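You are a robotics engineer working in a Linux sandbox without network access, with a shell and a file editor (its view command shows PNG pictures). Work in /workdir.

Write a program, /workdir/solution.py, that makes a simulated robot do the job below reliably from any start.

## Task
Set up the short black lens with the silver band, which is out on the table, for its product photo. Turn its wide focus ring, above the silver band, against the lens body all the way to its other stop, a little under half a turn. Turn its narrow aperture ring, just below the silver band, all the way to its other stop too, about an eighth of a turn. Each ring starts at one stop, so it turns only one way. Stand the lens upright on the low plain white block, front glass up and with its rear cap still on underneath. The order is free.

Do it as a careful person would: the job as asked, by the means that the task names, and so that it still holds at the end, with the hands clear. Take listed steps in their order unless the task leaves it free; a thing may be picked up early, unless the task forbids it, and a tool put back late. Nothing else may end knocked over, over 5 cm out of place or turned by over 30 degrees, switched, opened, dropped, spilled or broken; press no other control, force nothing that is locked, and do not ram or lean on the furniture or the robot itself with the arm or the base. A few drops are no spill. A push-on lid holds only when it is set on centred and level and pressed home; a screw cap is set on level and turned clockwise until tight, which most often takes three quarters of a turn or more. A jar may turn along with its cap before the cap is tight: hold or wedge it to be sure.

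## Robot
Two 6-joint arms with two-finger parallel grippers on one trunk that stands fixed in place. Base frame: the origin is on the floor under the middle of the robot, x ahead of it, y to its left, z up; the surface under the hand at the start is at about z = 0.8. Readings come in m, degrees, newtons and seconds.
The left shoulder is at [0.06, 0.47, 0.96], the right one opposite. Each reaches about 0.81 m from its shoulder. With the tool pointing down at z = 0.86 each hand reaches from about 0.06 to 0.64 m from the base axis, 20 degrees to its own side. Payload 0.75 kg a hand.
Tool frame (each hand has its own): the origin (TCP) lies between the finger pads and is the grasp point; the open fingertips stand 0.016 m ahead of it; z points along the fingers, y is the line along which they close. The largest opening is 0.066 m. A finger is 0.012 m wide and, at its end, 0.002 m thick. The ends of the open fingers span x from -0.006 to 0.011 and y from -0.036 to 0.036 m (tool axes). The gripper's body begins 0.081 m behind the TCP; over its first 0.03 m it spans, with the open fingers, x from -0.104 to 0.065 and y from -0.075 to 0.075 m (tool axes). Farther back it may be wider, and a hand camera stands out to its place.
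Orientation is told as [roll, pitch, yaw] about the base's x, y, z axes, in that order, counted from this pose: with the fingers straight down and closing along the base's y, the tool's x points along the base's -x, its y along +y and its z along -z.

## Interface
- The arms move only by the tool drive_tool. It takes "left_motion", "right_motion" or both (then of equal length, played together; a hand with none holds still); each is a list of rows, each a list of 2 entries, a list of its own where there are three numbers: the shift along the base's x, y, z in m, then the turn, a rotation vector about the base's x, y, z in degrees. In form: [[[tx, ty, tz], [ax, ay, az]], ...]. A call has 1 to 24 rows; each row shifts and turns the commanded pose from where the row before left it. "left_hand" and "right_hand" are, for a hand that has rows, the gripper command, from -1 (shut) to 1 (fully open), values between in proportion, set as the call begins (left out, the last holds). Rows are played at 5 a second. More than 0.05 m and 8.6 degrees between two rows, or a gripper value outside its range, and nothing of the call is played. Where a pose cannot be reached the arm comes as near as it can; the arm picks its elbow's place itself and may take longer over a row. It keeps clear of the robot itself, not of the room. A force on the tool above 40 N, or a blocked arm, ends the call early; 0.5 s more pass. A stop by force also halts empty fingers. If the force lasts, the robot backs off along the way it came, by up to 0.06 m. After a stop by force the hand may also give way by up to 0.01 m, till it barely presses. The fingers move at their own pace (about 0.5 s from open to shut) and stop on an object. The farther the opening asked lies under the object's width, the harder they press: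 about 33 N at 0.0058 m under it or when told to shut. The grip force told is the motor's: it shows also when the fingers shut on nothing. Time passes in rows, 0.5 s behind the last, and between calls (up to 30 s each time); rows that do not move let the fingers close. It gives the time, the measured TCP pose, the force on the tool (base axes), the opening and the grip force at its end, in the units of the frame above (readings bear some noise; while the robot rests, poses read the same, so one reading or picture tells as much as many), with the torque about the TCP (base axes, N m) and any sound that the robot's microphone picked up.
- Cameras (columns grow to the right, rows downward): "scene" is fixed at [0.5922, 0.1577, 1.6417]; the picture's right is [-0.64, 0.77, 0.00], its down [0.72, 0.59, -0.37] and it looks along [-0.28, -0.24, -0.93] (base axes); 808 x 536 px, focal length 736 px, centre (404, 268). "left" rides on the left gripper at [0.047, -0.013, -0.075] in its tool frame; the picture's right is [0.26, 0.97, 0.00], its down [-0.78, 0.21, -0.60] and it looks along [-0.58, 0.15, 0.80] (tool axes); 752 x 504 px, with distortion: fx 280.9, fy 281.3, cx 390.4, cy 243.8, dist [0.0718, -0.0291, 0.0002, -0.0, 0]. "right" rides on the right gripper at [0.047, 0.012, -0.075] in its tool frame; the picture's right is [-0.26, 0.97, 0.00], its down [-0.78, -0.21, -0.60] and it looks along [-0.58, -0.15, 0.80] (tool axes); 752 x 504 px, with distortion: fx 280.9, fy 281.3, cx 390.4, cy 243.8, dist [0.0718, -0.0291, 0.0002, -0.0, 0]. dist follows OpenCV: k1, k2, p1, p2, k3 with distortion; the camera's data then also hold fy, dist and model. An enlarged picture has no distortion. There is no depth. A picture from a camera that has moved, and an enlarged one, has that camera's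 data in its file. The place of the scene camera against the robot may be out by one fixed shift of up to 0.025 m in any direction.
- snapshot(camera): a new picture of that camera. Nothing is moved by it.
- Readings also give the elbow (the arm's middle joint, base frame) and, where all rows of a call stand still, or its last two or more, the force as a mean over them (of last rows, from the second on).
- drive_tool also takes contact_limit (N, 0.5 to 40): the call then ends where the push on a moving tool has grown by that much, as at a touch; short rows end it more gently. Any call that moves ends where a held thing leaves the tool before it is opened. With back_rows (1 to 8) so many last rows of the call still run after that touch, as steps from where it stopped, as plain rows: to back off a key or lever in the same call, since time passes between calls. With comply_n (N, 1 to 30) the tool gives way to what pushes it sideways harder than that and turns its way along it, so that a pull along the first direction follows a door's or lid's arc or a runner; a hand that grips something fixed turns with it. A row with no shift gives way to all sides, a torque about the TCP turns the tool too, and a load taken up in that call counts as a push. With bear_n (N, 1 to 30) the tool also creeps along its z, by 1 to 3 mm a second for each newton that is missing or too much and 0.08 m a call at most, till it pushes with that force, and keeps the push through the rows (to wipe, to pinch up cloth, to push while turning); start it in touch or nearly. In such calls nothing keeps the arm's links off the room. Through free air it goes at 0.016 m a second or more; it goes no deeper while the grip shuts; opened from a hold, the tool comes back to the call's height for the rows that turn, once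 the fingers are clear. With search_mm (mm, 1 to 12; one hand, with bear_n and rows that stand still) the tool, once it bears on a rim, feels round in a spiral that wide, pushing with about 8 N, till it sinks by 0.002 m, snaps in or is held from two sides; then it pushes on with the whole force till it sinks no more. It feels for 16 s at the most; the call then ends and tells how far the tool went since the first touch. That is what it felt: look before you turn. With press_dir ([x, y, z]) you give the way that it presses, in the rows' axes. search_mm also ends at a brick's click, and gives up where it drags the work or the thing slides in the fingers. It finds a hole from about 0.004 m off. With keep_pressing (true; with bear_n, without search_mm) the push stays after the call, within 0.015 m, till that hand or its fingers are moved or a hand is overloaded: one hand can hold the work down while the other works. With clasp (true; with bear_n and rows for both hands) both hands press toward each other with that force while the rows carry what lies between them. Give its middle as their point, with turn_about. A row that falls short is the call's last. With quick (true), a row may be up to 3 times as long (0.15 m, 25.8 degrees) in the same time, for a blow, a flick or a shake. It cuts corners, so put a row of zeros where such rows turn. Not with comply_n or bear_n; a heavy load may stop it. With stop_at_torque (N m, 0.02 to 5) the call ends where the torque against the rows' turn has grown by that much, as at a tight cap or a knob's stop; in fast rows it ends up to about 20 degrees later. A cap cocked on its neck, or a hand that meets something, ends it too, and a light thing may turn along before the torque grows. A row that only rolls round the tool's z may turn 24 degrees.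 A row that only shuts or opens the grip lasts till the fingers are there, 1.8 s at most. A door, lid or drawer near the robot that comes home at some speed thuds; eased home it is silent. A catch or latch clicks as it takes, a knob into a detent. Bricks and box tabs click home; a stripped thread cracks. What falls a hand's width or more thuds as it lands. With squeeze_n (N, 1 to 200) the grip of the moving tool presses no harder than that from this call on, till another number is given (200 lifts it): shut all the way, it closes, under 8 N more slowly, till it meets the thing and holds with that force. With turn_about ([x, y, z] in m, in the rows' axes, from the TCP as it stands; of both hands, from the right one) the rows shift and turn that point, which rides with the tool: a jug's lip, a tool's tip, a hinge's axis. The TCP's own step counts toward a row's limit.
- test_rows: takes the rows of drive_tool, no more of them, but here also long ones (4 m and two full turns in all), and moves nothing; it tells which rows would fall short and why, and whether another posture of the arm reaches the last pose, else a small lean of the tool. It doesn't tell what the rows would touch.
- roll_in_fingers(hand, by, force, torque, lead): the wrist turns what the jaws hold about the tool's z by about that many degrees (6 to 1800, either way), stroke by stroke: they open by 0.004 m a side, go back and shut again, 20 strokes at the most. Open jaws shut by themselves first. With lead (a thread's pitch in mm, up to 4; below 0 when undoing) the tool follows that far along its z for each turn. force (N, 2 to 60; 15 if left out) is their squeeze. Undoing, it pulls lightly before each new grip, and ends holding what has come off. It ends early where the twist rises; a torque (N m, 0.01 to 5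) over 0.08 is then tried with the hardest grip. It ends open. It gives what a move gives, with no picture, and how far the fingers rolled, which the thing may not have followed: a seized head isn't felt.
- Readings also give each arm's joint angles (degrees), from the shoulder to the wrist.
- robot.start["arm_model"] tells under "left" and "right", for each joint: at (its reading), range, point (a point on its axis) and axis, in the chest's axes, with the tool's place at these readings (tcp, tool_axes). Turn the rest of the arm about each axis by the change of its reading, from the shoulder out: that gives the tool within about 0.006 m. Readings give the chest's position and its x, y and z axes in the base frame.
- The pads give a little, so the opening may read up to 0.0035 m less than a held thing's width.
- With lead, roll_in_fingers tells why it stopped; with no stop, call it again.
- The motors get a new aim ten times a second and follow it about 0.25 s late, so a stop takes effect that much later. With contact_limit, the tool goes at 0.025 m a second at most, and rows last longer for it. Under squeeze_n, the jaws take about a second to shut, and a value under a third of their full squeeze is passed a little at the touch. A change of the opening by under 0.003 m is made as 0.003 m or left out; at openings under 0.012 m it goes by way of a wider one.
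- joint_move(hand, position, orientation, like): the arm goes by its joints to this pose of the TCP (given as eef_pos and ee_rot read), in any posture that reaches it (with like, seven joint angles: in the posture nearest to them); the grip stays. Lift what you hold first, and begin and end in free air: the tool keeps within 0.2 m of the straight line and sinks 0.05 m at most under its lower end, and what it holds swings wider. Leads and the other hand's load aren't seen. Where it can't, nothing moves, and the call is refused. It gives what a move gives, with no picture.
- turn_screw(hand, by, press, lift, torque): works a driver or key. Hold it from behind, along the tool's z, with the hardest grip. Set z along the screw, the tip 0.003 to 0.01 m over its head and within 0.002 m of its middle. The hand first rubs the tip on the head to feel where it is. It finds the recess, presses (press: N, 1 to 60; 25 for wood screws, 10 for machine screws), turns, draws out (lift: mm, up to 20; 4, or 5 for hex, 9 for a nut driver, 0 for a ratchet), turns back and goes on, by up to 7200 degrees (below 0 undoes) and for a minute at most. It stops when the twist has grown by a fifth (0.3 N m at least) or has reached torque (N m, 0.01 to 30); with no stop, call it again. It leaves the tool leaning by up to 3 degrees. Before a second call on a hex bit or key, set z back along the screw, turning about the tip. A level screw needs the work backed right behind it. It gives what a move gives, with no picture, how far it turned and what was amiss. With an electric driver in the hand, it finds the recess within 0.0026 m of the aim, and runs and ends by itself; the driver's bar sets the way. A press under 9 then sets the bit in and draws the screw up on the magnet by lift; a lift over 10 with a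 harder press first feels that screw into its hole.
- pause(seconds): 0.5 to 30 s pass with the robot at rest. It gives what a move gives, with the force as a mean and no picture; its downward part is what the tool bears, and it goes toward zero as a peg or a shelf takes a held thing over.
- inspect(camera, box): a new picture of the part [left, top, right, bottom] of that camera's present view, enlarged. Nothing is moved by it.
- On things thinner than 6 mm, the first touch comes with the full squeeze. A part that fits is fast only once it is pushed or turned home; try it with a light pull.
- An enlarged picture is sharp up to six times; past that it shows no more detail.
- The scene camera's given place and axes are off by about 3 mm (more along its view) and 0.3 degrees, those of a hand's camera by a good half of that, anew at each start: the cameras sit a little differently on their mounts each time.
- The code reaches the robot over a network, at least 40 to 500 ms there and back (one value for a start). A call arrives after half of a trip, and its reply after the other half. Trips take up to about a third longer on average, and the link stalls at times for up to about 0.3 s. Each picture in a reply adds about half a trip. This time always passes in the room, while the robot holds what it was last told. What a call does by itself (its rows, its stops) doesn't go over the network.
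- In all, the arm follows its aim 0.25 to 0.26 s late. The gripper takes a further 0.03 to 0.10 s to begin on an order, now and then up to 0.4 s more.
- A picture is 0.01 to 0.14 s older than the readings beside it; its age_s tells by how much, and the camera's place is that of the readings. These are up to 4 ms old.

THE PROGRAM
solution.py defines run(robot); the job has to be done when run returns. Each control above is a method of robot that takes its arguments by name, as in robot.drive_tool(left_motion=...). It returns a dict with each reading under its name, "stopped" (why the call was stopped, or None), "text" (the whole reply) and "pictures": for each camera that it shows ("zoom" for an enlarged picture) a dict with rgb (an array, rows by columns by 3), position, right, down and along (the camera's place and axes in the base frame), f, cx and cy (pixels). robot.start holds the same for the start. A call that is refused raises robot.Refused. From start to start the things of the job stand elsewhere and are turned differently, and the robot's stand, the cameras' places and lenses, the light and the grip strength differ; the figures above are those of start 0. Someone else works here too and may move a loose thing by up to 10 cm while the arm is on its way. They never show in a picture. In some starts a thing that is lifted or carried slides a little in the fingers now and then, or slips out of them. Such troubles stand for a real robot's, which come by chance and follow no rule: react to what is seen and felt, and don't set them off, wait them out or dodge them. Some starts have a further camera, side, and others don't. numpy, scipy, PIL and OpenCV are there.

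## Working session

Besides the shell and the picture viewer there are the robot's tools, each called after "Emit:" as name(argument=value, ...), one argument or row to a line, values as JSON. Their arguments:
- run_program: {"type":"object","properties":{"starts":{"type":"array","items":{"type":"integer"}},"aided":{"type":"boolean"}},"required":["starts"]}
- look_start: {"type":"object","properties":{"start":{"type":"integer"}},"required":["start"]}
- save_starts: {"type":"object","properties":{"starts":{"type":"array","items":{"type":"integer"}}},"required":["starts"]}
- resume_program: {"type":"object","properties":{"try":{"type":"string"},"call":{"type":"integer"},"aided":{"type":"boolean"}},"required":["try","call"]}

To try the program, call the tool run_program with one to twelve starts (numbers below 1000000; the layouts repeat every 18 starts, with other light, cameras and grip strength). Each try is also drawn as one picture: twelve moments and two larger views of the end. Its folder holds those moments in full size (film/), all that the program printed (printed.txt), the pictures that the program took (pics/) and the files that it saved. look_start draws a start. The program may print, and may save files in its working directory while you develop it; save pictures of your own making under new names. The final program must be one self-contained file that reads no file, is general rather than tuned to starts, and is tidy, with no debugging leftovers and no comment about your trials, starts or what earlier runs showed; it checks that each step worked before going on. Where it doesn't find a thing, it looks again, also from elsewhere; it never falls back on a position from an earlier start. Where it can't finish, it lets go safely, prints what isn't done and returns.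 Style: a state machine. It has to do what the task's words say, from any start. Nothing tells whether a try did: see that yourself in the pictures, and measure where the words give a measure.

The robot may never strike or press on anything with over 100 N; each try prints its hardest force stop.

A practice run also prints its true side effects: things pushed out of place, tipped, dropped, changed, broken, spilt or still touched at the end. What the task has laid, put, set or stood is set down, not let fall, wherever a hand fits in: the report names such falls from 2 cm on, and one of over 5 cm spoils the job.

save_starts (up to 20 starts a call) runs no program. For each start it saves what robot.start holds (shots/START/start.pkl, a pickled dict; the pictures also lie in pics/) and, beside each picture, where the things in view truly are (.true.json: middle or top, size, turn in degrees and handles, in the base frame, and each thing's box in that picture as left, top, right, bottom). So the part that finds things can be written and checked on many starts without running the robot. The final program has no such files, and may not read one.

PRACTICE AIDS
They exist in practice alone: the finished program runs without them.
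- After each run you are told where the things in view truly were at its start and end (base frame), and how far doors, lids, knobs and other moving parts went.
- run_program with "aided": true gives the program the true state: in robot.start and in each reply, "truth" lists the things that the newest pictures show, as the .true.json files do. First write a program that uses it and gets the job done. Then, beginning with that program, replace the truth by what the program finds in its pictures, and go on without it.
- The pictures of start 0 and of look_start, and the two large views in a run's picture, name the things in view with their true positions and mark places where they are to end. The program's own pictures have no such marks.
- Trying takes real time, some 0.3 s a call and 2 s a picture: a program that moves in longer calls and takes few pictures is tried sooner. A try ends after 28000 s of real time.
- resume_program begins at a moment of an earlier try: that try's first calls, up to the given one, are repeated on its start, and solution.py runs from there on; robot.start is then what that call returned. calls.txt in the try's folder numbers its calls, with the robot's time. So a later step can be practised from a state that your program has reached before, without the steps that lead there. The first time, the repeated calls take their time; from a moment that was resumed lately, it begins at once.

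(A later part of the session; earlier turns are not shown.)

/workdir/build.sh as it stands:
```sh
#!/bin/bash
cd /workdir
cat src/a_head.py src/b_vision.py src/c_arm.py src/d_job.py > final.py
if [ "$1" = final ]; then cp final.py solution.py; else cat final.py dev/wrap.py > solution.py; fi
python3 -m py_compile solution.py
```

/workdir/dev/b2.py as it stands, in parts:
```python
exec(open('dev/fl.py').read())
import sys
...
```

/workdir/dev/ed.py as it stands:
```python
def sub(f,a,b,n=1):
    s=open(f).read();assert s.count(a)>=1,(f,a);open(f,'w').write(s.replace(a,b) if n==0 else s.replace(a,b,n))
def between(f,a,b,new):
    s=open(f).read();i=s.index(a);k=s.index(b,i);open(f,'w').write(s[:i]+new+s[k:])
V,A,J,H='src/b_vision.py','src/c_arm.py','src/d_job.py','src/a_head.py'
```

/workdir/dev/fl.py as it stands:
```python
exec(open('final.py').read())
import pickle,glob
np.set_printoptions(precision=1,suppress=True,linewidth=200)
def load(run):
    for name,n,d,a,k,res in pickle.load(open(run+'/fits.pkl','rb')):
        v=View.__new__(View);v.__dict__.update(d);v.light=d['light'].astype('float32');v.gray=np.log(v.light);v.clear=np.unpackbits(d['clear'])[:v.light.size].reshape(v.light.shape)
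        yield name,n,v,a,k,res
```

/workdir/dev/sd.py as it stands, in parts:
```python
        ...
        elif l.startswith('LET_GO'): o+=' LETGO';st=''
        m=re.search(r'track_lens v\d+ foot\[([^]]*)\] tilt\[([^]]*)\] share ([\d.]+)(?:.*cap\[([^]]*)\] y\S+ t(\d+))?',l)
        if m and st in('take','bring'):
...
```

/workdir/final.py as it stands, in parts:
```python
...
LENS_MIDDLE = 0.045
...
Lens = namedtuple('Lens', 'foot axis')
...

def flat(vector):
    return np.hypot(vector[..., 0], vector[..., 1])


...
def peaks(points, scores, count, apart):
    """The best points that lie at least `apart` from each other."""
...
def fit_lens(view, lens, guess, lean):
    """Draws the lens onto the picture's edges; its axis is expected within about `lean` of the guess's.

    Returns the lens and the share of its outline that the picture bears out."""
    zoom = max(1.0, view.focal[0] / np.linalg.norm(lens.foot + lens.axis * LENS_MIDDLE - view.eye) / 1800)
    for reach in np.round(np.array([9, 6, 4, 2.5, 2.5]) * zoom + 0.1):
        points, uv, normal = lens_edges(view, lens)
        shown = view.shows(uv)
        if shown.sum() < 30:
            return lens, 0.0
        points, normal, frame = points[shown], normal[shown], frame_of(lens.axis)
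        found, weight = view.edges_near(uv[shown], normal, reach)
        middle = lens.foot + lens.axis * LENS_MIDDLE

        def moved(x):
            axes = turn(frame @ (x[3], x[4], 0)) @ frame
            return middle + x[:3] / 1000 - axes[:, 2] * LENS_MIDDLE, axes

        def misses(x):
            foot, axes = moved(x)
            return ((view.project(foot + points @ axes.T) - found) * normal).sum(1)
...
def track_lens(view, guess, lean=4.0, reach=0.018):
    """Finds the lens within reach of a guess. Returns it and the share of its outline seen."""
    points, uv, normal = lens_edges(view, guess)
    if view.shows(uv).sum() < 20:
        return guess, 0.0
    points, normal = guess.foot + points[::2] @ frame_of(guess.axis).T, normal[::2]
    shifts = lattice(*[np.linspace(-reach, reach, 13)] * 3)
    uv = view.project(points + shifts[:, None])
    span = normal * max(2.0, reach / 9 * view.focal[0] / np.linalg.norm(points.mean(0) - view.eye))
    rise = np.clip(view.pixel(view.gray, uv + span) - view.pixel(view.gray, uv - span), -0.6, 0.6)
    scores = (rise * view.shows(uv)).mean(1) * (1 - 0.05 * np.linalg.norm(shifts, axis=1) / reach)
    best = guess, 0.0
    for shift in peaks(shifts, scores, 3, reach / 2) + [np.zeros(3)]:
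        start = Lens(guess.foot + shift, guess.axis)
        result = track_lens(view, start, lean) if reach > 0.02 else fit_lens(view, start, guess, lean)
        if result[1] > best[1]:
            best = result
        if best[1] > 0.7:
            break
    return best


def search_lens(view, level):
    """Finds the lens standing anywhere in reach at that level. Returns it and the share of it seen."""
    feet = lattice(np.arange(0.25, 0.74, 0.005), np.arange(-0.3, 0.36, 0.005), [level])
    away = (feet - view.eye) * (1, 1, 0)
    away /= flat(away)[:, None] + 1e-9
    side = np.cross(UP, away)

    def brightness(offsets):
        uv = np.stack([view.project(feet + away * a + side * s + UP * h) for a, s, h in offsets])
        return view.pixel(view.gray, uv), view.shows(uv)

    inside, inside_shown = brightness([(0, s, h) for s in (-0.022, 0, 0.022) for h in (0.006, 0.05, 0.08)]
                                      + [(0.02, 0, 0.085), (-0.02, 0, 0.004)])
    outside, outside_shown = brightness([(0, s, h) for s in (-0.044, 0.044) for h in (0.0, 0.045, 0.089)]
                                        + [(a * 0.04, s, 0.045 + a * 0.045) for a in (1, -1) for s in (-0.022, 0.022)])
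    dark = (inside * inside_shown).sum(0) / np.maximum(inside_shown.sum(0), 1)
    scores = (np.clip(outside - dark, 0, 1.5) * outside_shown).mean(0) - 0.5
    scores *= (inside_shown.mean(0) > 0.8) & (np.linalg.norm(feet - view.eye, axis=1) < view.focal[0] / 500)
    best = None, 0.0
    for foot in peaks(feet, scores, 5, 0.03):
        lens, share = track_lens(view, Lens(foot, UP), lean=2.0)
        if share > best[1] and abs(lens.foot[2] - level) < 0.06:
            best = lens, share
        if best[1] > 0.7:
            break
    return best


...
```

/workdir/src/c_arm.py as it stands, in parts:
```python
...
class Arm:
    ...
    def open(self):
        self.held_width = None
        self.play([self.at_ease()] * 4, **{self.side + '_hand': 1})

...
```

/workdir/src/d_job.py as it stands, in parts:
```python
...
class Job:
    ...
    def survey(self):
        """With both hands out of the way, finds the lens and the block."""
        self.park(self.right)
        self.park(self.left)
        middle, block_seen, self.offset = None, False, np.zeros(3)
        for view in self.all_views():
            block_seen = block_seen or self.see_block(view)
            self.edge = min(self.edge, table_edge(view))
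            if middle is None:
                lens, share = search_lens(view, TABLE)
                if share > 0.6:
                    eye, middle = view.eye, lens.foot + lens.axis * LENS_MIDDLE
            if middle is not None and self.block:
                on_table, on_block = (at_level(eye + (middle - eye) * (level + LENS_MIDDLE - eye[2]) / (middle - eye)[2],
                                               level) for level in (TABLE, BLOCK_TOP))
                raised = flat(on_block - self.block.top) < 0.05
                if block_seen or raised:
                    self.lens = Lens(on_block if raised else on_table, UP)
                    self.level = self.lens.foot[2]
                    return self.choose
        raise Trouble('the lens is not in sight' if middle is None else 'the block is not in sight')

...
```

```bash
cd /workdir; python3 - <<'P'
import glob,re,numpy as np
for r in sorted(glob.glob('runs/01[45]*')):
    t=open(r+'/trace.txt').read()
    if 'PLACE' not in t: continue
    u=t[t.rindex('\nPLACE'):];caps=re.findall(r'track_lens.*cap\[([^]]*)\]',u);b=re.search(r'search_block.*\[([^]]*)\]\n',u)[1]
    f=lambda s:np.array(s.split(','),float)*1e3
    end=re.findall(r'cap\[([^]]*)\]',u)[-1]
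    o=f'{r[5:]:12s} first{(f(caps[0])-f(b))[:2].round()} z{f(caps[0])[2]-846:.0f} end{(f(end)-f(b))[:2].round()}'
    if '015' in r:
        B=re.findall(r'search_block v\d+ top\[([^]]*)\].*share ([\d.]+)',u)[-1];print(o,B[1],end=' ');print(re.findall(r'search_(\w+) v\d+ \w+\[[^]]*\].*share ([\d.]+)',u[u.rindex('SURVEY'):]))
    else: print(o)
P
python3 - <<'P'
exec(open('dev/ed.py').read())
between(V,"    best = guess, 0.0\n    for shift in peaks(shifts","def search_lens",'''    best, best_merit = (guess, 0.0), -np.inf
    for shift in peaks(shifts, scores, 3, reach / 2) + [np.zeros(3)]:
        start = Lens(guess.foot + shift, guess.axis)
        lens, share = track_lens(view, start, lean) if reach > 0.02 else fit_lens(view, start, guess, lean)
        merit = share - 0.12 * (np.linalg.norm(middle_of(lens) - middle_of(guess)) / reach) ** 2
        if merit > best_merit:
            best, best_merit = (lens, share), merit
        if merit > 0.7:
            break
    return best


''')
sub(H,"def flat(vector):","def middle_of(lens):\n    return lens.foot + lens.axis * LENS_MIDDLE\n\n\ndef flat(vector):")
sub(V,"np.linalg.norm(lens.foot + lens.axis * LENS_MIDDLE - view.eye)","np.linalg.norm(middle_of(lens) - view.eye)")
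sub(V,"middle = lens.foot + lens.axis * LENS_MIDDLE","middle = middle_of(lens)")
sub(J,"view.eye, lens.foot + lens.axis * LENS_MIDDLE","view.eye, middle_of(lens)")
P
./build.sh; cat > dev/h2.py <<'P'
exec(open('dev/fl.py').read())
for run in sorted(glob.glob('runs/015*')):
    for name,n,v,a,k,res in load(run):
        if name=='track_lens' and v.axes[2,2]>0 and len(a)==3 and a[2]==.015:
            g=Lens(*a[0]);o=f'{run[9:]:8s} {n:3d}'
            for lean,reach in((.4,.01),(.12,.01),(.04,.01)):
                l,s=track_lens(v,g,lean,reach);o+=f' | {(middle_of(l)-middle_of(g))*1e3} {np.degrees(l.axis-g.axis)[:2]} {s:.2f}'
            print(o.replace('  ',' ').replace('[ ','['))
            break
P
python3 dev/h2.py
```

```text
014_start0   first[4. 2.] z14 end[5. 3.]
014_start1   first[ 1. -1.] z12 end[ 3. -3.]
014_start10  first[ 4. -1.] z9 end[5. 0.]
014_start2   first[-4. -8.] z10 end[0. 4.]
014_start4   first[3. 1.] z14 end[3. 1.]
014_start7   first[ 4. -3.] z7 end[ 7. -3.]
015_start11  first[-11.  -8.] z8 end[-10.  -6.] 0.60 [('block', '0.60'), ('lens', '0.89')]
015_start12  first[ 3. -1.] z13 end[5. 1.] 0.56 [('block', '0.56'), ('lens', '0.89')]
015_start13  first[ 1. -4.] z14 end[3. 6.] 0.34 [('block', '0.34'), ('lens', '0.89')]
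015_start14  first[ 3. -6.] z9 end[3. 4.] 0.62 [('block', '0.62'), ('lens', '0.96')]
015_start15  first[-1. -4.] z10 end[2. 3.] 0.66 [('block', '0.66'), ('lens', '0.95')]
015_start16  first[-1.  1.] z12 end[1. 2.] 0.58 [('block', '0.58'), ('lens', '0.95')]
015_start17  first[4. 0.] z15 end[ 1. -2.] 0.64 [('block', '0.64'), ('lens', '0.99')]
015_start3   first[-8. -7.] z8 end[1. 2.] 0.48 [('block', '0.48'), ('lens', '0.84')]
015_start5   first[ 4. -5.] z11 end[2. 1.] 0.45 [('block', '0.45'), ('lens', '0.94')]
015_start6   first[ 1. -2.] z12 end[-1.  2.] 0.50 [('block', '0.50'), ('lens', '0.93')]
015_start8   first[-2. -4.] z11 end[3. 3.] 0.54 [('block', '0.54'), ('lens', '0.90')]
start11  35 | [-0.7 0.9 0.4] [0.2 0.2] 0.46 | [-0.7 0.9 -0.2] [-0. -0.] 0.46 | [-0.7 0.9 -0.2] [-0. -0.] 0.46
start12  36 | [0.2 -0.3 0.2] [0.4 -0.2] 0.52 | [0.2 -0.4 0.2] [0. -0.] 0.52 | [0.2 -0.4 0.2] [0. -0.] 0.52
start13  49 | [-3.2 -0.8 -1.1] [0.1 0.3] 0.53 | [-3.2 -0.8 -1.1] [0. 0.] 0.53 | [-3.2 -0.7 -1.1] [0. 0.] 0.51
start14  32 | [0.4 -0.3 -0.1] [0.3 -0.1] 0.51 | [0.4 -0.3 0. ] [0. -0.] 0.50 | [0.4 -0.3 0. ] [0. -0.] 0.49
start15  38 | [0.2 -0.2 -0.2] [0.3 -0.1] 0.54 | [0.2 -0.3 -0.1] [0. -0.] 0.53 | [0.2 -0.3 -0.1] [0. -0.] 0.53
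start16  46 | [0.2 0.1 0.3] [-0.1 -0.3] 0.50 | [0.2 -0.  0.3] [-0. -0.] 0.49 | [0.2 -0.  0.3] [0. -0.] 0.49
start17  40 | [0.3 -0. -0.9] [0.1 -0.3] 0.53 | [0.2 -0.1 -1. ] [0. -0.] 0.55 | [0.1 -0.1 0.3] [0. -0.] 0.51
start3  30 | [0.2 0.8 0.3] [0.2 0.1] 0.54 | [0.4 0.9 0.4] [0. 0.] 0.54 | [0.3 0.9 0.4] [0. 0.] 0.53
start5  36 | [1.6 -1.5 0.5] [0.3 -0.3] 0.51 | [1.5 -1.6 0.5] [0. -0.] 0.48 | [1.5 -1.6 0.5] [0. -0.] 0.48
start6  38 | [0.6 -0.2 0.1] [-0.  0.4] 0.49 | [0.6 -0.1 0.1] [0. 0.] 0.49 | [0.6 -0.1 0.1] [0. 0.] 0.51
start8  32 | [-0.3 1.2 0.4] [0.3 -0.1] 0.55 | [-0.4 1.1 0.4] [0. -0.] 0.51 | [-0.3 1.1 0.4] [0. -0.] 0.54
```

```bash
cd /workdir; ls; cat build.sh; wc -l src/*; cat src/a_head.py
```

```text
__pycache__
build.sh
dev
final.py
pics
runs
shots
solution.py
src
src_v1
src_v2
start0
#!/bin/bash
cd /workdir
cat src/a_head.py src/b_vision.py src/c_arm.py src/d_job.py > final.py
if [ "$1" = final ]; then cp final.py solution.py; else cat final.py dev/wrap.py > solution.py; fi
python3 -m py_compile solution.py
  124 src/a_head.py
  263 src/b_vision.py
  218 src/c_arm.py
  448 src/d_job.py
 1053 total
"""Sets a lens up for its product photo.

The left hand holds the lens by its front barrel from above and rolls it, while the right hand
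pinches first the aperture ring and then the focus ring, until each is felt at its other stop.
The right hand then stands the lens on the white block, watched by the left hand's camera.
Lengths are in metres, angles in degrees.
"""
from collections import namedtuple

import cv2
import numpy as np
from scipy.ndimage import map_coordinates
from scipy.optimize import least_squares
from scipy.spatial.transform import Rotation

UP = np.array([0.0, 0.0, 1.0])
TABLE = 0.8
BLOCK_SIDE, BLOCK_TOP = 0.09, TABLE + 0.04
CLEARANCE = 0.013    # under the lens while it is carried
BLOCK_BERTH = 0.12   # from the block's middle to that of a lens on the table

# The lens as a stack of cylinders, from its foot up: bottom, top, radius, 1 if silver.
PROFILE = np.array([
    (0.0000, 0.0118, 0.0292, 0),   # rear cap
    (0.0118, 0.0156, 0.0289, 1),   # mount
    (0.0156, 0.0214, 0.0316, 0),   # aperture ring, grip
    (0.0214, 0.0270, 0.0309, 0),   # aperture ring, numbers
    (0.0270, 0.0344, 0.0322, 1),   # silver band
    (0.0344, 0.0375, 0.0318, 0),
    (0.0375, 0.0443, 0.0329, 0),   # focus ring, scale
    (0.0443, 0.0701, 0.0333, 0),   # focus ring, grip
    (0.0701, 0.0715, 0.0320, 0),
    (0.0715, 0.0890, 0.0300, 0),   # front barrel
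])
LENS_MIDDLE = 0.045

# Outline of the open finger on the tool's +y side, as the hand's camera sees it (tool axes).
FINGER_EDGES = np.array([(-0.0149, 0.0363, -0.0237), (-0.0020, 0.0332, 0.0163),
                         (0.0079, 0.0336, 0.0174), (0.0148, 0.0437, -0.0126)])
FINGER_SHAPE = np.array([(-0.0330, 0.0406, -0.080), (-0.0020, 0.0332, 0.0163), (0.0079, 0.0336, 0.0174),
                         (0.0225, 0.0550, -0.046), (0.0200, 0.0700, -0.060), (-0.0300, 0.0700, -0.080)])
OPEN_WIDTH = 0.066

Pose = namedtuple('Pose', 'p R')
Lens = namedtuple('Lens', 'foot axis')
Block = namedtuple('Block', 'top yaw')
Ring = namedtuple('Ring', 'name span height short pitch widths squeeze lift lead')

# For each ring: its travel; the height of the pinch on the lens and how far short of the lens's axis
# the fingertips end; the right hand's pitch; the openings that tell a good pinch, and its force; how
# high the lens is held meanwhile; and how far the left hand begins turned from the right one's way.
RINGS = (Ring('aperture', 45, 0.0240, -0.007, 20, (0.0610, 0.0637), 20, 0.028, 20),
         Ring('focus', 150, 0.0600, 0.006, 12, (0.0625, 0.0665), 15, 0.012, 85))

STOP_TWIST = 0.15   # N m beyond the wrist's own friction
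MOST_PINCHES = 6
MOST_CARRIES = 5
MOST_TROUBLES = 6


# ---------------------------------------------------------------- geometry

def turn(vector):
    return Rotation.from_rotvec(vector, degrees=True).as_matrix()


def turn_between(first, second):
    return Rotation.from_matrix(second @ first.T).as_rotvec(degrees=True)


def about_y(angle):
    c, s = np.cos(np.radians(angle)), np.sin(np.radians(angle))
    return np.array([[c, 0, s], [0, 1, 0], [-s, 0, c]])


def about_z(angle):
    c, s = np.cos(np.radians(angle)), np.sin(np.radians(angle))
    return np.array([[c, -s, 0], [s, c, 0], [0, 0, 1]])


def heading(azimuth):
    return about_z(azimuth)[:, 0]


def azimuth_of(vector):
    return np.degrees(np.arctan2(vector[1], vector[0]))


def angle_between(a, b):
    return np.degrees(np.arctan2(np.linalg.norm(np.cross(a, b)), a @ b))


def frame_of(axis):
    """The shortest rotation that takes the vertical onto axis."""
    normal = np.cross(UP, axis)
    return turn(normal / (np.linalg.norm(normal) + 1e-12) * angle_between(UP, axis))


def aim(azimuth, pitch):
    """Tool axes for fingers that point along azimuth, pitch below level, and close sideways."""
    return about_z(azimuth) @ about_y(90 + pitch)


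def middle_of(lens):
    return lens.foot + lens.axis * LENS_MIDDLE


def flat(vector):
    return np.hypot(vector[..., 0], vector[..., 1])


def lattice(*axes):
    return np.stack(np.meshgrid(*axes, indexing='ij'), -1).reshape(-1, len(axes))


def peaks(points, scores, count, apart):
    """The best points that lie at least `apart` from each other."""
    scores, found = scores.copy(), []
    while len(found) < count and scores.max() > 0:
        found.append(points[scores.argmax()])
        scores[np.linalg.norm(points - found[-1], axis=1) < apart] = 0
    return found
```

```bash
cd /workdir; cat src/b_vision.py
```

```text
# ---------------------------------------------------------------- vision

class View:
    """A picture, as brightness and its logarithm, with the camera that took it."""

    def __init__(self, picture):
        self.eye = np.array(picture['position'], float)
        u, _, v = np.linalg.svd([picture['right'], picture['down'], picture['along']])
        self.axes = u @ v
        self.focal = np.array([picture['f'], picture.get('fy', picture['f'])])
        self.centre = np.array([picture['cx'], picture['cy']]) - 0.5
        self.dist = np.array(picture.get('dist', np.zeros(5)), float)
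        self.light = cv2.GaussianBlur(picture['rgb'].mean(2).astype(np.float32) + 12, (0, 0), 0.8)
        self.gray = np.log(self.light)
        self.clear = np.zeros(self.gray.shape, np.uint8)
        self.clear[3:-3, 3:-3] = 1

    def project(self, points):
        local = (points - self.eye) @ self.axes.T
        depth = np.maximum(local[..., 2], 1e-3)
        x, y = local[..., 0] / depth, local[..., 1] / depth
        r = np.minimum(x * x + y * y, 3.0)
        k1, k2, p1, p2, k3 = self.dist
        gain = 1 + r * (k1 + r * (k2 + r * k3))
        bent = [x * gain + 2 * p1 * x * y + p2 * (r + 2 * x * x), y * gain + p1 * (r + 2 * y * y) + 2 * p2 * x * y]
        return np.stack(bent, -1) * self.focal + self.centre

    def normals(self, points, tangents, outward):
        """Picture places of edge points, and the edges' normals there, on the outward side."""
        uv = self.project(points)
        along = self.project(points + tangents * 1e-4) - uv
        normal = np.c_[-along[:, 1], along[:, 0]] / (flat(along)[:, None] + 1e-12)
        return uv, normal * np.sign(((self.project(points + outward * 1e-4) - uv) * normal).sum(1))[:, None]

    def pixel(self, image, uv):
        height, width = image.shape
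        return image[np.clip(uv[..., 1] + 0.5, 0, height - 1).astype(int),
                     np.clip(uv[..., 0] + 0.5, 0, width - 1).astype(int)]

    def shows(self, uv):
        return self.pixel(self.clear, uv) > 0

    def hide(self, corners):
        """Leaves a polygon in space out of all searches."""
        share = np.linspace(0, 1, 12)[:, None]
        rim = np.vstack([a + (b - a) * share for a, b in zip(corners, np.roll(corners, -1, 0))])
        outline = [np.round(self.project(rim)).astype(np.int32)]
        cv2.fillPoly(self.clear, outline, 0)
        cv2.polylines(self.clear, outline, True, 0, 7)

    def edges_near(self, uv, normal, reach):
        """The clearest step from dark to bright along each normal: its place and its weight."""
        steps = np.arange(-reach, reach + 0.1, 0.5)
        line = uv[:, None] + normal[:, None] * np.r_[steps[0] - 1, steps[0] - 0.5, steps,
                                                     steps[-1] + 0.5, steps[-1] + 1][None, :, None]
        values = map_coordinates(self.light, [line[..., 1], line[..., 0]], order=1, mode='nearest')
        rise = (values[:, 4:] - values[:, :-4]) / values.mean(1)[:, None]
        best = (rise * np.exp(-0.5 * (steps / reach) ** 2)).argmax(1)
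        inner, rows = np.clip(best, 1, len(steps) - 2), np.arange(len(best))
        before, peak, after = rise[rows, inner - 1], rise[rows, inner], rise[rows, inner + 1]
        offset = steps[inner] + 0.25 * np.clip((before - after) / np.minimum(before - 2 * peak + after, -1e-6), -2, 2)
        return uv + normal * offset[:, None], np.clip((peak - 0.08) / 0.2, 0, 1) * (best == inner)


def finger_offset(view, tool):
    """How far the open fingers lie from where the camera's data put them (tool axes).

    Returns that and the share of their edges that the picture bears out."""
    points, tangents, outward = [], [], []
    for side in (1, -1):
        corners = FINGER_EDGES * (1, side, 1)
        for a, b, count in zip(corners[:-1], corners[1:], (14, 5, 12)):
            run = a + (b - a) * np.linspace(0, 1, count + 2)[1:-1, None]
            points.append(run)
            tangents.append(np.tile(b - a, (count, 1)))
            outward.append(run - (0.002, 0.036 * side, -0.005))
    points, tangents, outward = (np.vstack(part) @ tool.R.T for part in (points, tangents, outward))
    points, offset = points + tool.p, np.zeros(3)
    for reach in (16, 10, 5, 3):
        uv, normal = view.normals(points + offset / 1000, tangents, outward)
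        found, weight = view.edges_near(uv, normal, reach)
        fit = least_squares(lambda x: ((view.project(points + x / 1000) - found) * normal).sum(1) * weight,
                            offset, loss='cauchy', f_scale=reach / 8)
        offset = fit.x
    matched = (weight > 0.5) & (abs(fit.fun) < 1.2)
    return tool.R.T @ offset / 1000, matched.mean() * (np.linalg.norm(offset) < 8)


def first_hit(eye, rays):
    """Distance to the lens along each ray (lens axes), and what is hit: 0 black, 1 silver, 2 nothing."""
    a = (rays[:, :2] ** 2).sum(1)[:, None] + 1e-12
    b = (rays[:, :2] @ eye[:2])[:, None]
    square = b * b - a * (eye[:2] @ eye[:2] - PROFILE[:, 2] ** 2)
    root = np.sqrt(np.maximum(square, 0))
    climb = np.where(abs(rays[:, 2]) < 1e-9, 1e-9, rays[:, 2])[:, None]
    low, high = (PROFILE[:, 0] - eye[2]) / climb, (PROFILE[:, 1] - eye[2]) / climb
    enter = np.maximum((-b - root) / a, np.minimum(low, high))
    leave = np.minimum((-b + root) / a, np.maximum(low, high))
    enter = np.where((square > 0) & (enter < leave) & (enter > 0), enter, np.inf)
    distance = enter.min(1)
    return distance, np.where(np.isfinite(distance), PROFILE[enter.argmin(1), 3], 2)


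def lens_edges(view, lens):
    """The black-to-bright edges that the lens would show: points (lens axes), places, normals."""
    frame = frame_of(lens.axis)
    eye = frame.T @ (view.eye - lens.foot)
    facing = np.arctan2(eye[1], eye[0])
    angles = facing + np.linspace(0, 2 * np.pi, 72, endpoint=False)
    circle = np.c_[np.cos(angles), np.sin(angles), 0 * angles]
    points, tangents = [], []
    for bottom, top, radius, _ in PROFILE:
        for height in (bottom, top):
            points.append(circle * radius + UP * height)
            tangents.append(np.cross(UP, circle))
        if flat(eye) > radius:
            heights = np.arange(bottom + 0.001, top - 0.0005, 0.0015)[:, None]
            for side in (1, -1):
                flank = np.degrees(facing + side * np.arccos(radius / flat(eye)))
                points.append(heading(flank) * radius + UP * heights)
                tangents.append(np.tile(UP, (len(heights), 1)))
    points, tangents = np.vstack(points), np.vstack(tangents)
    distance = np.linalg.norm(points - eye, axis=1)
    across = np.cross(points - eye, tangents)
    across /= np.linalg.norm(across, axis=1)[:, None] + 1e-12
    (near_a, a), (near_b, b), (_, wide_a), (_, wide_b) = (
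        first_hit(eye, (points + across * gap - eye) / distance[:, None]) for gap in (2e-4, -2e-4, 12e-4, -12e-4))
    keep = ((a == 0) != (b == 0)) & (a == wide_a) & (b == wide_b) & (np.maximum(near_a, near_b) > distance - 0.002)
    outward = across[keep] * np.where(a[keep] > 0, 1, -1)[:, None]
    uv, normal = view.normals(lens.foot + points[keep] @ frame.T, tangents[keep] @ frame.T, outward @ frame.T)
    return points[keep], uv, normal


def fit_lens(view, lens, guess, lean):
    """Draws the lens onto the picture's edges; its axis is expected within about `lean` of the guess's.

    Returns the lens and the share of its outline that the picture bears out."""
    zoom = max(1.0, view.focal[0] / np.linalg.norm(middle_of(lens) - view.eye) / 1800)
    for reach in np.round(np.array([9, 6, 4, 2.5, 2.5]) * zoom + 0.1):
        points, uv, normal = lens_edges(view, lens)
        shown = view.shows(uv)
        if shown.sum() < 30:
            return lens, 0.0
        points, normal, frame = points[shown], normal[shown], frame_of(lens.axis)
        found, weight = view.edges_near(uv[shown], normal, reach)
        middle = middle_of(lens)

        def moved(x):
            axes = turn(frame @ (x[3], x[4], 0)) @ frame
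            return middle + x[:3] / 1000 - axes[:, 2] * LENS_MIDDLE, axes

        def misses(x):
            foot, axes = moved(x)
            return ((view.project(foot + points @ axes.T) - found) * normal).sum(1)

        def cost(x):
            miss, scale = misses(x) * weight, max(0.5, reach / 6)
            soft = np.sign(miss) * scale * np.sqrt(np.log1p((miss / scale) ** 2))
            foot, axes = moved(x)
            return np.r_[soft, np.degrees(axes[:, 2] - guess.axis) / lean, (foot - guess.foot) / 0.015]

        best = least_squares(cost, np.zeros(5), max_nfev=12).x
        foot, axes = moved(best)
        lens = Lens(foot, axes[:, 2])
    matched = (weight > 0.3) & (abs(misses(best)) < 1.2 * zoom)
    return lens, matched.sum() / max(shown.sum(), 0.6 * len(shown))


def track_lens(view, guess, lean=4.0, reach=0.018):
    """Finds the lens within reach of a guess. Returns it and the share of its outline seen."""
    points, uv, normal = lens_edges(view, guess)
    if view.shows(uv).sum() < 20:
        return guess, 0.0
    points, normal = guess.foot + points[::2] @ frame_of(guess.axis).T, normal[::2]
    shifts = lattice(*[np.linspace(-reach, reach, 13)] * 3)
    uv = view.project(points + shifts[:, None])
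    span = normal * max(2.0, reach / 9 * view.focal[0] / np.linalg.norm(points.mean(0) - view.eye))
    rise = np.clip(view.pixel(view.gray, uv + span) - view.pixel(view.gray, uv - span), -0.6, 0.6)
    scores = (rise * view.shows(uv)).mean(1) * (1 - 0.05 * np.linalg.norm(shifts, axis=1) / reach)
    best, best_merit = (guess, 0.0), -np.inf
    for shift in peaks(shifts, scores, 3, reach / 2) + [np.zeros(3)]:
        start = Lens(guess.foot + shift, guess.axis)
        lens, share = track_lens(view, start, lean) if reach > 0.02 else fit_lens(view, start, guess, lean)
        merit = share - 0.12 * (np.linalg.norm(middle_of(lens) - middle_of(guess)) / reach) ** 2
        if merit > best_merit:
            best, best_merit = (lens, share), merit
        if merit > 0.7:
            break
    return best


def search_lens(view, level):
    """Finds the lens standing anywhere in reach at that level. Returns it and the share of it seen."""
    feet = lattice(np.arange(0.25, 0.74, 0.005), np.arange(-0.3, 0.36, 0.005), [level])
    away = (feet - view.eye) * (1, 1, 0)
    away /= flat(away)[:, None] + 1e-9
    side = np.cross(UP, away)

    def brightness(offsets):
        uv = np.stack([view.project(feet + away * a + side * s + UP * h) for a, s, h in offsets])
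        return view.pixel(view.gray, uv), view.shows(uv)

    inside, inside_shown = brightness([(0, s, h) for s in (-0.022, 0, 0.022) for h in (0.006, 0.05, 0.08)]
                                      + [(0.02, 0, 0.085), (-0.02, 0, 0.004)])
    outside, outside_shown = brightness([(0, s, h) for s in (-0.044, 0.044) for h in (0.0, 0.045, 0.089)]
                                        + [(a * 0.04, s, 0.045 + a * 0.045) for a in (1, -1) for s in (-0.022, 0.022)])
    dark = (inside * inside_shown).sum(0) / np.maximum(inside_shown.sum(0), 1)
    scores = (np.clip(outside - dark, 0, 1.5) * outside_shown).mean(0) - 0.5
    scores *= (inside_shown.mean(0) > 0.8) & (np.linalg.norm(feet - view.eye, axis=1) < view.focal[0] / 500)
    best = None, 0.0
    for foot in peaks(feet, scores, 5, 0.03):
        lens, share = track_lens(view, Lens(foot, UP), lean=2.0)
        if share > best[1] and abs(lens.foot[2] - level) < 0.06:
            best = lens, share
        if best[1] > 0.7:
            break
    return best


def search_block(view, centre, up, reach):
    """Finds the block's square top in the plane through centre, within reach of it.

    The top is plain, and a little brighter than the block's sides and the shade around it. Returns
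    the block and how clearly its edges show (0 to 1)."""
    step, frame = 0.0015, frame_of(up)
    count, half = int((reach + BLOCK_SIDE) / step), round(BLOCK_SIDE / 2 / step)
    ticks = np.arange(-count, count + 1) * step
    offsets = np.stack(np.meshgrid(ticks, ticks, [0.0]), -1)[:, :, 0]
    uv = view.project(centre + offsets @ frame.T).astype(np.float32)
    plane, shown = cv2.remap(view.gray, uv, None, cv2.INTER_LINEAR), view.shows(uv)
    if shown.sum() < 1000:
        return None, 0.0
    white = shown & (plane > np.percentile(plane[shown], 85) - 0.7)
    white = cv2.erode(white.astype(np.float32), np.ones((9, 9)))
    ridge = np.array([[0.3, 0.3, 0, -1.05, -0.55, 0, 0.55, 1.05, 0, -0.3, -0.3]], np.float32)
    likely = (flat(offsets) < reach) * (0.85 + 0.15 * np.exp(-(flat(offsets) / 0.02) ** 2))
    best = None, 0.0
    for yaw in range(0, 90, 3):
        warp = cv2.getRotationMatrix2D((count, count), yaw, 1)
        image, valid = (cv2.warpAffine(layer, warp, plane.shape) for layer in (plane, white))
        pairs = []
        for gray, mask in ((image, valid), (image.T.copy(), valid.T)):
            rise = np.clip(cv2.filter2D(cv2.blur(gray, (1, 3)), -1, ridge) / 0.045, -1, 1) * mask
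            line = cv2.blur(rise, (1, 2 * half - 3))
            rising, falling = (np.maximum(side, cv2.dilate(side, np.ones((1, 3))) * 0.9) for side in (line, -line))
            plain = 1 - cv2.dilate(abs(line), np.ones((1, 2 * half - 13)))
            pairs.append(np.maximum((np.roll(rising, half, 1) + np.roll(falling, -half, 1)) * plain, 0) / 2)
        scores = np.sqrt(pairs[0] * pairs[1].T) * likely
        row, column = np.unravel_index(scores.argmax(), scores.shape)
        if scores[row, column] > best[1]:
            best = Block(centre + frame @ about_z(yaw) @ offsets[row, column], yaw), scores[row, column]
    return best


def table_edge(view):
    """How far ahead of the robot the bright table top begins, as far as the picture shows."""
    ahead = np.arange(0.15, 0.6, 0.01)
    uv = view.project(lattice(ahead, np.arange(-0.2, 0.3, 0.01), [TABLE]))
    gray = view.pixel(view.gray, uv) * view.shows(uv)
    bright = gray > np.percentile(gray, 95) - 0.5
    return ahead[np.argmax(bright.reshape(len(ahead), -1).mean(1) > 0.15)]
```

```bash
cd /workdir; cat src/c_arm.py
```

```text
# ---------------------------------------------------------------- arms

class Trouble(Exception):
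    """A step did not go as planned."""


class Stopped(Trouble):
    """The robot ended a move early."""


class Arm:
    """One arm with its gripper and camera.

    Joints are waist, shoulder, elbow, forearm twist, wrist bend and wrist roll. They sag and
    stick, so every move leads them by their friction and ends with a small fading shake that
    leaves them in the middle of their dead bands, where they stay."""

    SHAKE = (1.1, 1.1, -0.9, -0.9, 0.7, 0.7, 0, 0)
    LIMITS = np.array([120, 90, 160, 165, 104, 172])

    def __init__(self, robot, side, readings):
        self.robot, self.side, self.readings = robot, side, readings
        model, chest = robot.start['arm_model'][side], np.array(robot.start['chest position'])
        points = np.array(model['point'])
        self.shoulder = chest + points[1]
        self.upper, self.fore, self.hand = np.linalg.norm(
            np.diff([points[1], points[3], points[5], model['tcp']], axis=0), axis=1)
        self.sense = np.sign(model['axis'][0][2])
        self.bend_sign = 1
        self.command = self.pose
        self.bias = np.zeros(6)
        self.held_width = None
        view, tool = View(robot.start['pictures'][side]), self.pose
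        self.mount = Pose(tool.R.T @ (view.eye - tool.p), view.axes @ tool.R)
        self.finger_shift, self.finger_share = finger_offset(view, tool)

    # readings

    @property
    def pose(self):
        angles = Rotation.from_euler('xyz', self.readings[self.side + '_ee_rot'], degrees=True)
        return Pose(np.array(self.readings[self.side + '_eef_pos']), angles.as_matrix() @ about_y(180))

    @property
    def width(self):
        return self.readings[self.side + '_width']

    @property
    def twist(self):
        """Torque on the tool about the vertical."""
        return self.readings[self.side + '_ft_torque'][2]

    def look(self):
        """A picture from the hand's camera, placed so that it is true to the fingers."""
        view = View(self.robot.snapshot(camera=self.side)['pictures'][self.side])
        axes = view.axes.T @ self.mount.R
        tool = Pose(view.eye - axes @ self.mount.p, axes)
        if self.finger_share < 0.95 and self.width > OPEN_WIDTH - 0.0003:
            shift, share = finger_offset(view, tool)
            if share > self.finger_share:
                self.finger_shift, self.finger_share = shift, share
        view.eye -= tool.R @ self.finger_shift * (self.finger_share > 0.5)
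        shape = FINGER_SHAPE - (0, (OPEN_WIDTH - self.width) / 2, 0)
        for side in (1, -1):
            view.hide(tool.p + (shape * (1, side, 1)) @ tool.R.T)
        return view

    # kinematics

    def pose_at(self, q):
        upper, fore = about_z(q[0]) @ about_y(q[1]), about_z(q[0]) @ about_y(q[1] + q[2])
        tool = fore @ about_z(q[3]) @ about_y(q[4]) @ about_z(q[5])
        return Pose(self.shoulder + upper[:, 2] * self.upper + fore[:, 2] * self.fore + tool[:, 2] * self.hand, tool)

    def joints_for(self, pose):
        wrist = pose.p - pose.R[:, 2] * self.hand - self.shoulder
        span, a, b = np.linalg.norm(wrist), self.upper, self.fore
        cosines = [(a * a + span * span - b * b) / (2 * a * span), (span * span - a * a - b * b) / (2 * a * b)]
        inner, elbow = np.degrees(np.arccos(np.clip(cosines, -1, 1)))
        waist, shoulder = azimuth_of(wrist), angle_between(UP, wrist) - inner
        rest, sign = (about_z(waist) @ about_y(shoulder + elbow)).T @ pose.R, self.bend_sign
        return np.array([waist, shoulder, elbow, azimuth_of(rest[:, 2] * sign), sign * angle_between(UP, rest[:, 2]),
                         azimuth_of(rest[2] * (-sign, sign, 0))])

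    def reaches(self, pose, margin=1.0):
        """Whether the pose is clear of the joints' limits, a straight elbow and a straight wrist."""
        q = self.joints_for(pose)
        return (abs(q) < self.LIMITS).all() and q[2] > 12 + 20 * margin and abs(q[4]) > 5 + 15 * margin

    def friction(self, q):
        """Sag and half the dead band of each joint."""
        tool = self.pose_at(q)
        wrist = flat(tool.p - tool.R[:, 2] * self.hand - self.shoulder)
        sag = np.array([0, 3.3 * wrist + flat(tool.p - self.shoulder) - 0.75, 0.5, 0, 0.2 * flat(tool.R[:, 2]), 0])
        if self.held_width:
            reach = flat(tool.p - self.shoulder)
            sag[1:3] += 0.9 * reach, 0.9 * (reach - self.upper * np.sin(np.radians(q[1])))
        return sag + self.bias, np.array([0.2, 0.2 + 2.15 * wrist, 0.47, 0.25, 0.35, 0.3])

    # motion

    def note(self, reply):
        self.readings.update(reply)
        if reply['stopped']:
            self.command = self.pose
        if self.held_width and self.width < self.held_width - 0.004:
            self.held_width = None
            raise Trouble(f'the lens has left the {self.side} hand')
        if reply['stopped']:
            raise Stopped(reply['stopped'])

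    def rows_through(self, path):
        rows = []
        for pose in map(self.pose_at, path):
            shift, spin = pose.p - self.command.p, turn_between(self.command.R, pose.R)
            parts = int(max(np.linalg.norm(shift) / 0.049, np.linalg.norm(spin) / 8.5)) + 1
            rows += [[(shift / parts).tolist(), (spin / parts).tolist()]] * parts
            self.command = pose
        return rows

    def play(self, path, **options):
        rows = self.rows_through(path)
        for chunk in np.array_split(np.arange(len(rows)), (len(rows) + 23) // 24):
            self.note(self.robot.drive_tool(**{self.side + '_motion': [rows[i] for i in chunk]}, **options))

    def line_to(self, goal, step):
        """Joint commands along the straight line to goal, and how far each then leads into its dead band."""
        start = self.pose
        spin = turn_between(start.R, goal.R)
        q, lead, path = self.joints_for(start), np.zeros(6), []
        hoist = (q[1] - self.joints_for(goal)[1]) * bool(self.held_width)
        count = int(max(np.linalg.norm(goal.p - start.p) / step, np.linalg.norm(spin) / 6, hoist / 0.9)) + 1
        for share in np.arange(1, count + 1) / count:
            pose = Pose(start.p + (goal.p - start.p) * share, turn(spin * share) @ start.R)
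            if not self.reaches(pose, margin=0):
                raise Trouble(f'the {self.side} arm cannot reach there')
            last, q = q, self.joints_for(pose)
            sag, band = self.friction(q)
            lead = np.clip(lead + (q - last) / 0.2, -0.85, 0.85)
            path.append(q - sag + lead * band)
        return path, lead

    def move(self, goal, step=0.025, tolerance=0.01):
        """Goes straight to goal, till the tool is within tolerance, and half of it across the fingers.

        Under a load the joints' friction alone can trip the stop on force: then it goes on more slowly."""
        q, stops = self.joints_for(goal), 0
        for _ in range(5):
            path, lead = self.line_to(goal, step / (1 + stops))
            sag, band = self.friction(q)
            try:
                self.play(path + [q - sag + band * np.where(lead < 0, -1, 1) * size for size in self.SHAKE])
            except Stopped:
                stops += 1
                if stops > 2 or not self.held_width:
                    raise
                continue
            self.bias += np.clip(self.joints_for(self.pose) - q, -1, 1) * (0.3, 0.6, 0.5, 0.2, 0.4, 0.2)
            miss = self.pose.p - goal.p
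            if np.linalg.norm(miss) < tolerance and abs(miss @ goal.R[:, 1]) < tolerance / 2:
                break

    def shift(self, by, **options):
        self.move(Pose(self.pose.p + by, self.pose.R), **options)

    def swing(self, goal, bend_sign):
        """Goes to goal by the joints, through free air, into the posture with that wrist bend."""
        self.bend_sign = bend_sign
        q = self.joints_for(goal)
        like = [q[0] * self.sense, q[1] - 11, 0, q[2] + 11, q[3] * self.sense, q[4], q[5] * self.sense]
        angles = Rotation.from_matrix(goal.R @ about_y(180)).as_euler('xyz', degrees=True)
        reply = self.robot.joint_move(hand=self.side, position=goal.p.tolist(), orientation=angles.tolist(),
                                      like=[float(angle) for angle in like])
        self.command, self.bias = goal, np.zeros(6)
        self.note(reply)

    def at_ease(self):
        """The joint command under which the arm stays where it is without pushing."""
        q = self.joints_for(self.pose)
        return q - self.friction(q)[0]

    def roll_path(self, by, rows):
        q = self.joints_for(self.command)
        return [q - np.eye(6)[5] * by * (row + 1) / rows for row in range(rows)]

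    def roll(self, by, speed=8.0):
        """Turns the downward tool anticlockwise, seen from above, by its last joint. Returns how far it went."""
        before, path = self.joints_for(self.pose)[5], self.roll_path(by, int(abs(by) / speed) + 1)
        try:
            self.play(path + path[-1:] * 2)
        except Stopped:
            self.play([self.at_ease()] * 2)
        return before - self.joints_for(self.pose)[5]

    def close(self, squeeze):
        self.play([self.joints_for(self.command)] * 6, **{self.side + '_hand': -1, 'squeeze_n': squeeze})

    def open(self):
        self.held_width = None
        self.play([self.at_ease()] * 4, **{self.side + '_hand': 1})

    def touch_down(self, drop):
        """Lowers what the hand holds by about drop, till it stands."""
        floor = self.pose.p[2] - drop
        if drop > 0.012:
            self.shift(-UP * (drop - 0.008), step=0.008)
        start, heights = self.pose, []
        for depth in np.arange(0.004, start.p[2] - floor + 0.06, 0.004):
            q = self.joints_for(Pose(start.p - UP * depth, start.R))
            sag, band = self.friction(q)
            lead = np.clip((q - self.joints_for(start)) / 0.3, -0.85, 0.85)
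            self.play([q - sag + lead * band] * 2)
            heights.append(self.pose.p[2])
            if len(heights) > 2 and heights[-3] - heights[-1] < 0.0025 and heights[-1] - start.p[2] + depth > 0.007:
                return
        raise Trouble('found nothing to set the lens on')
```

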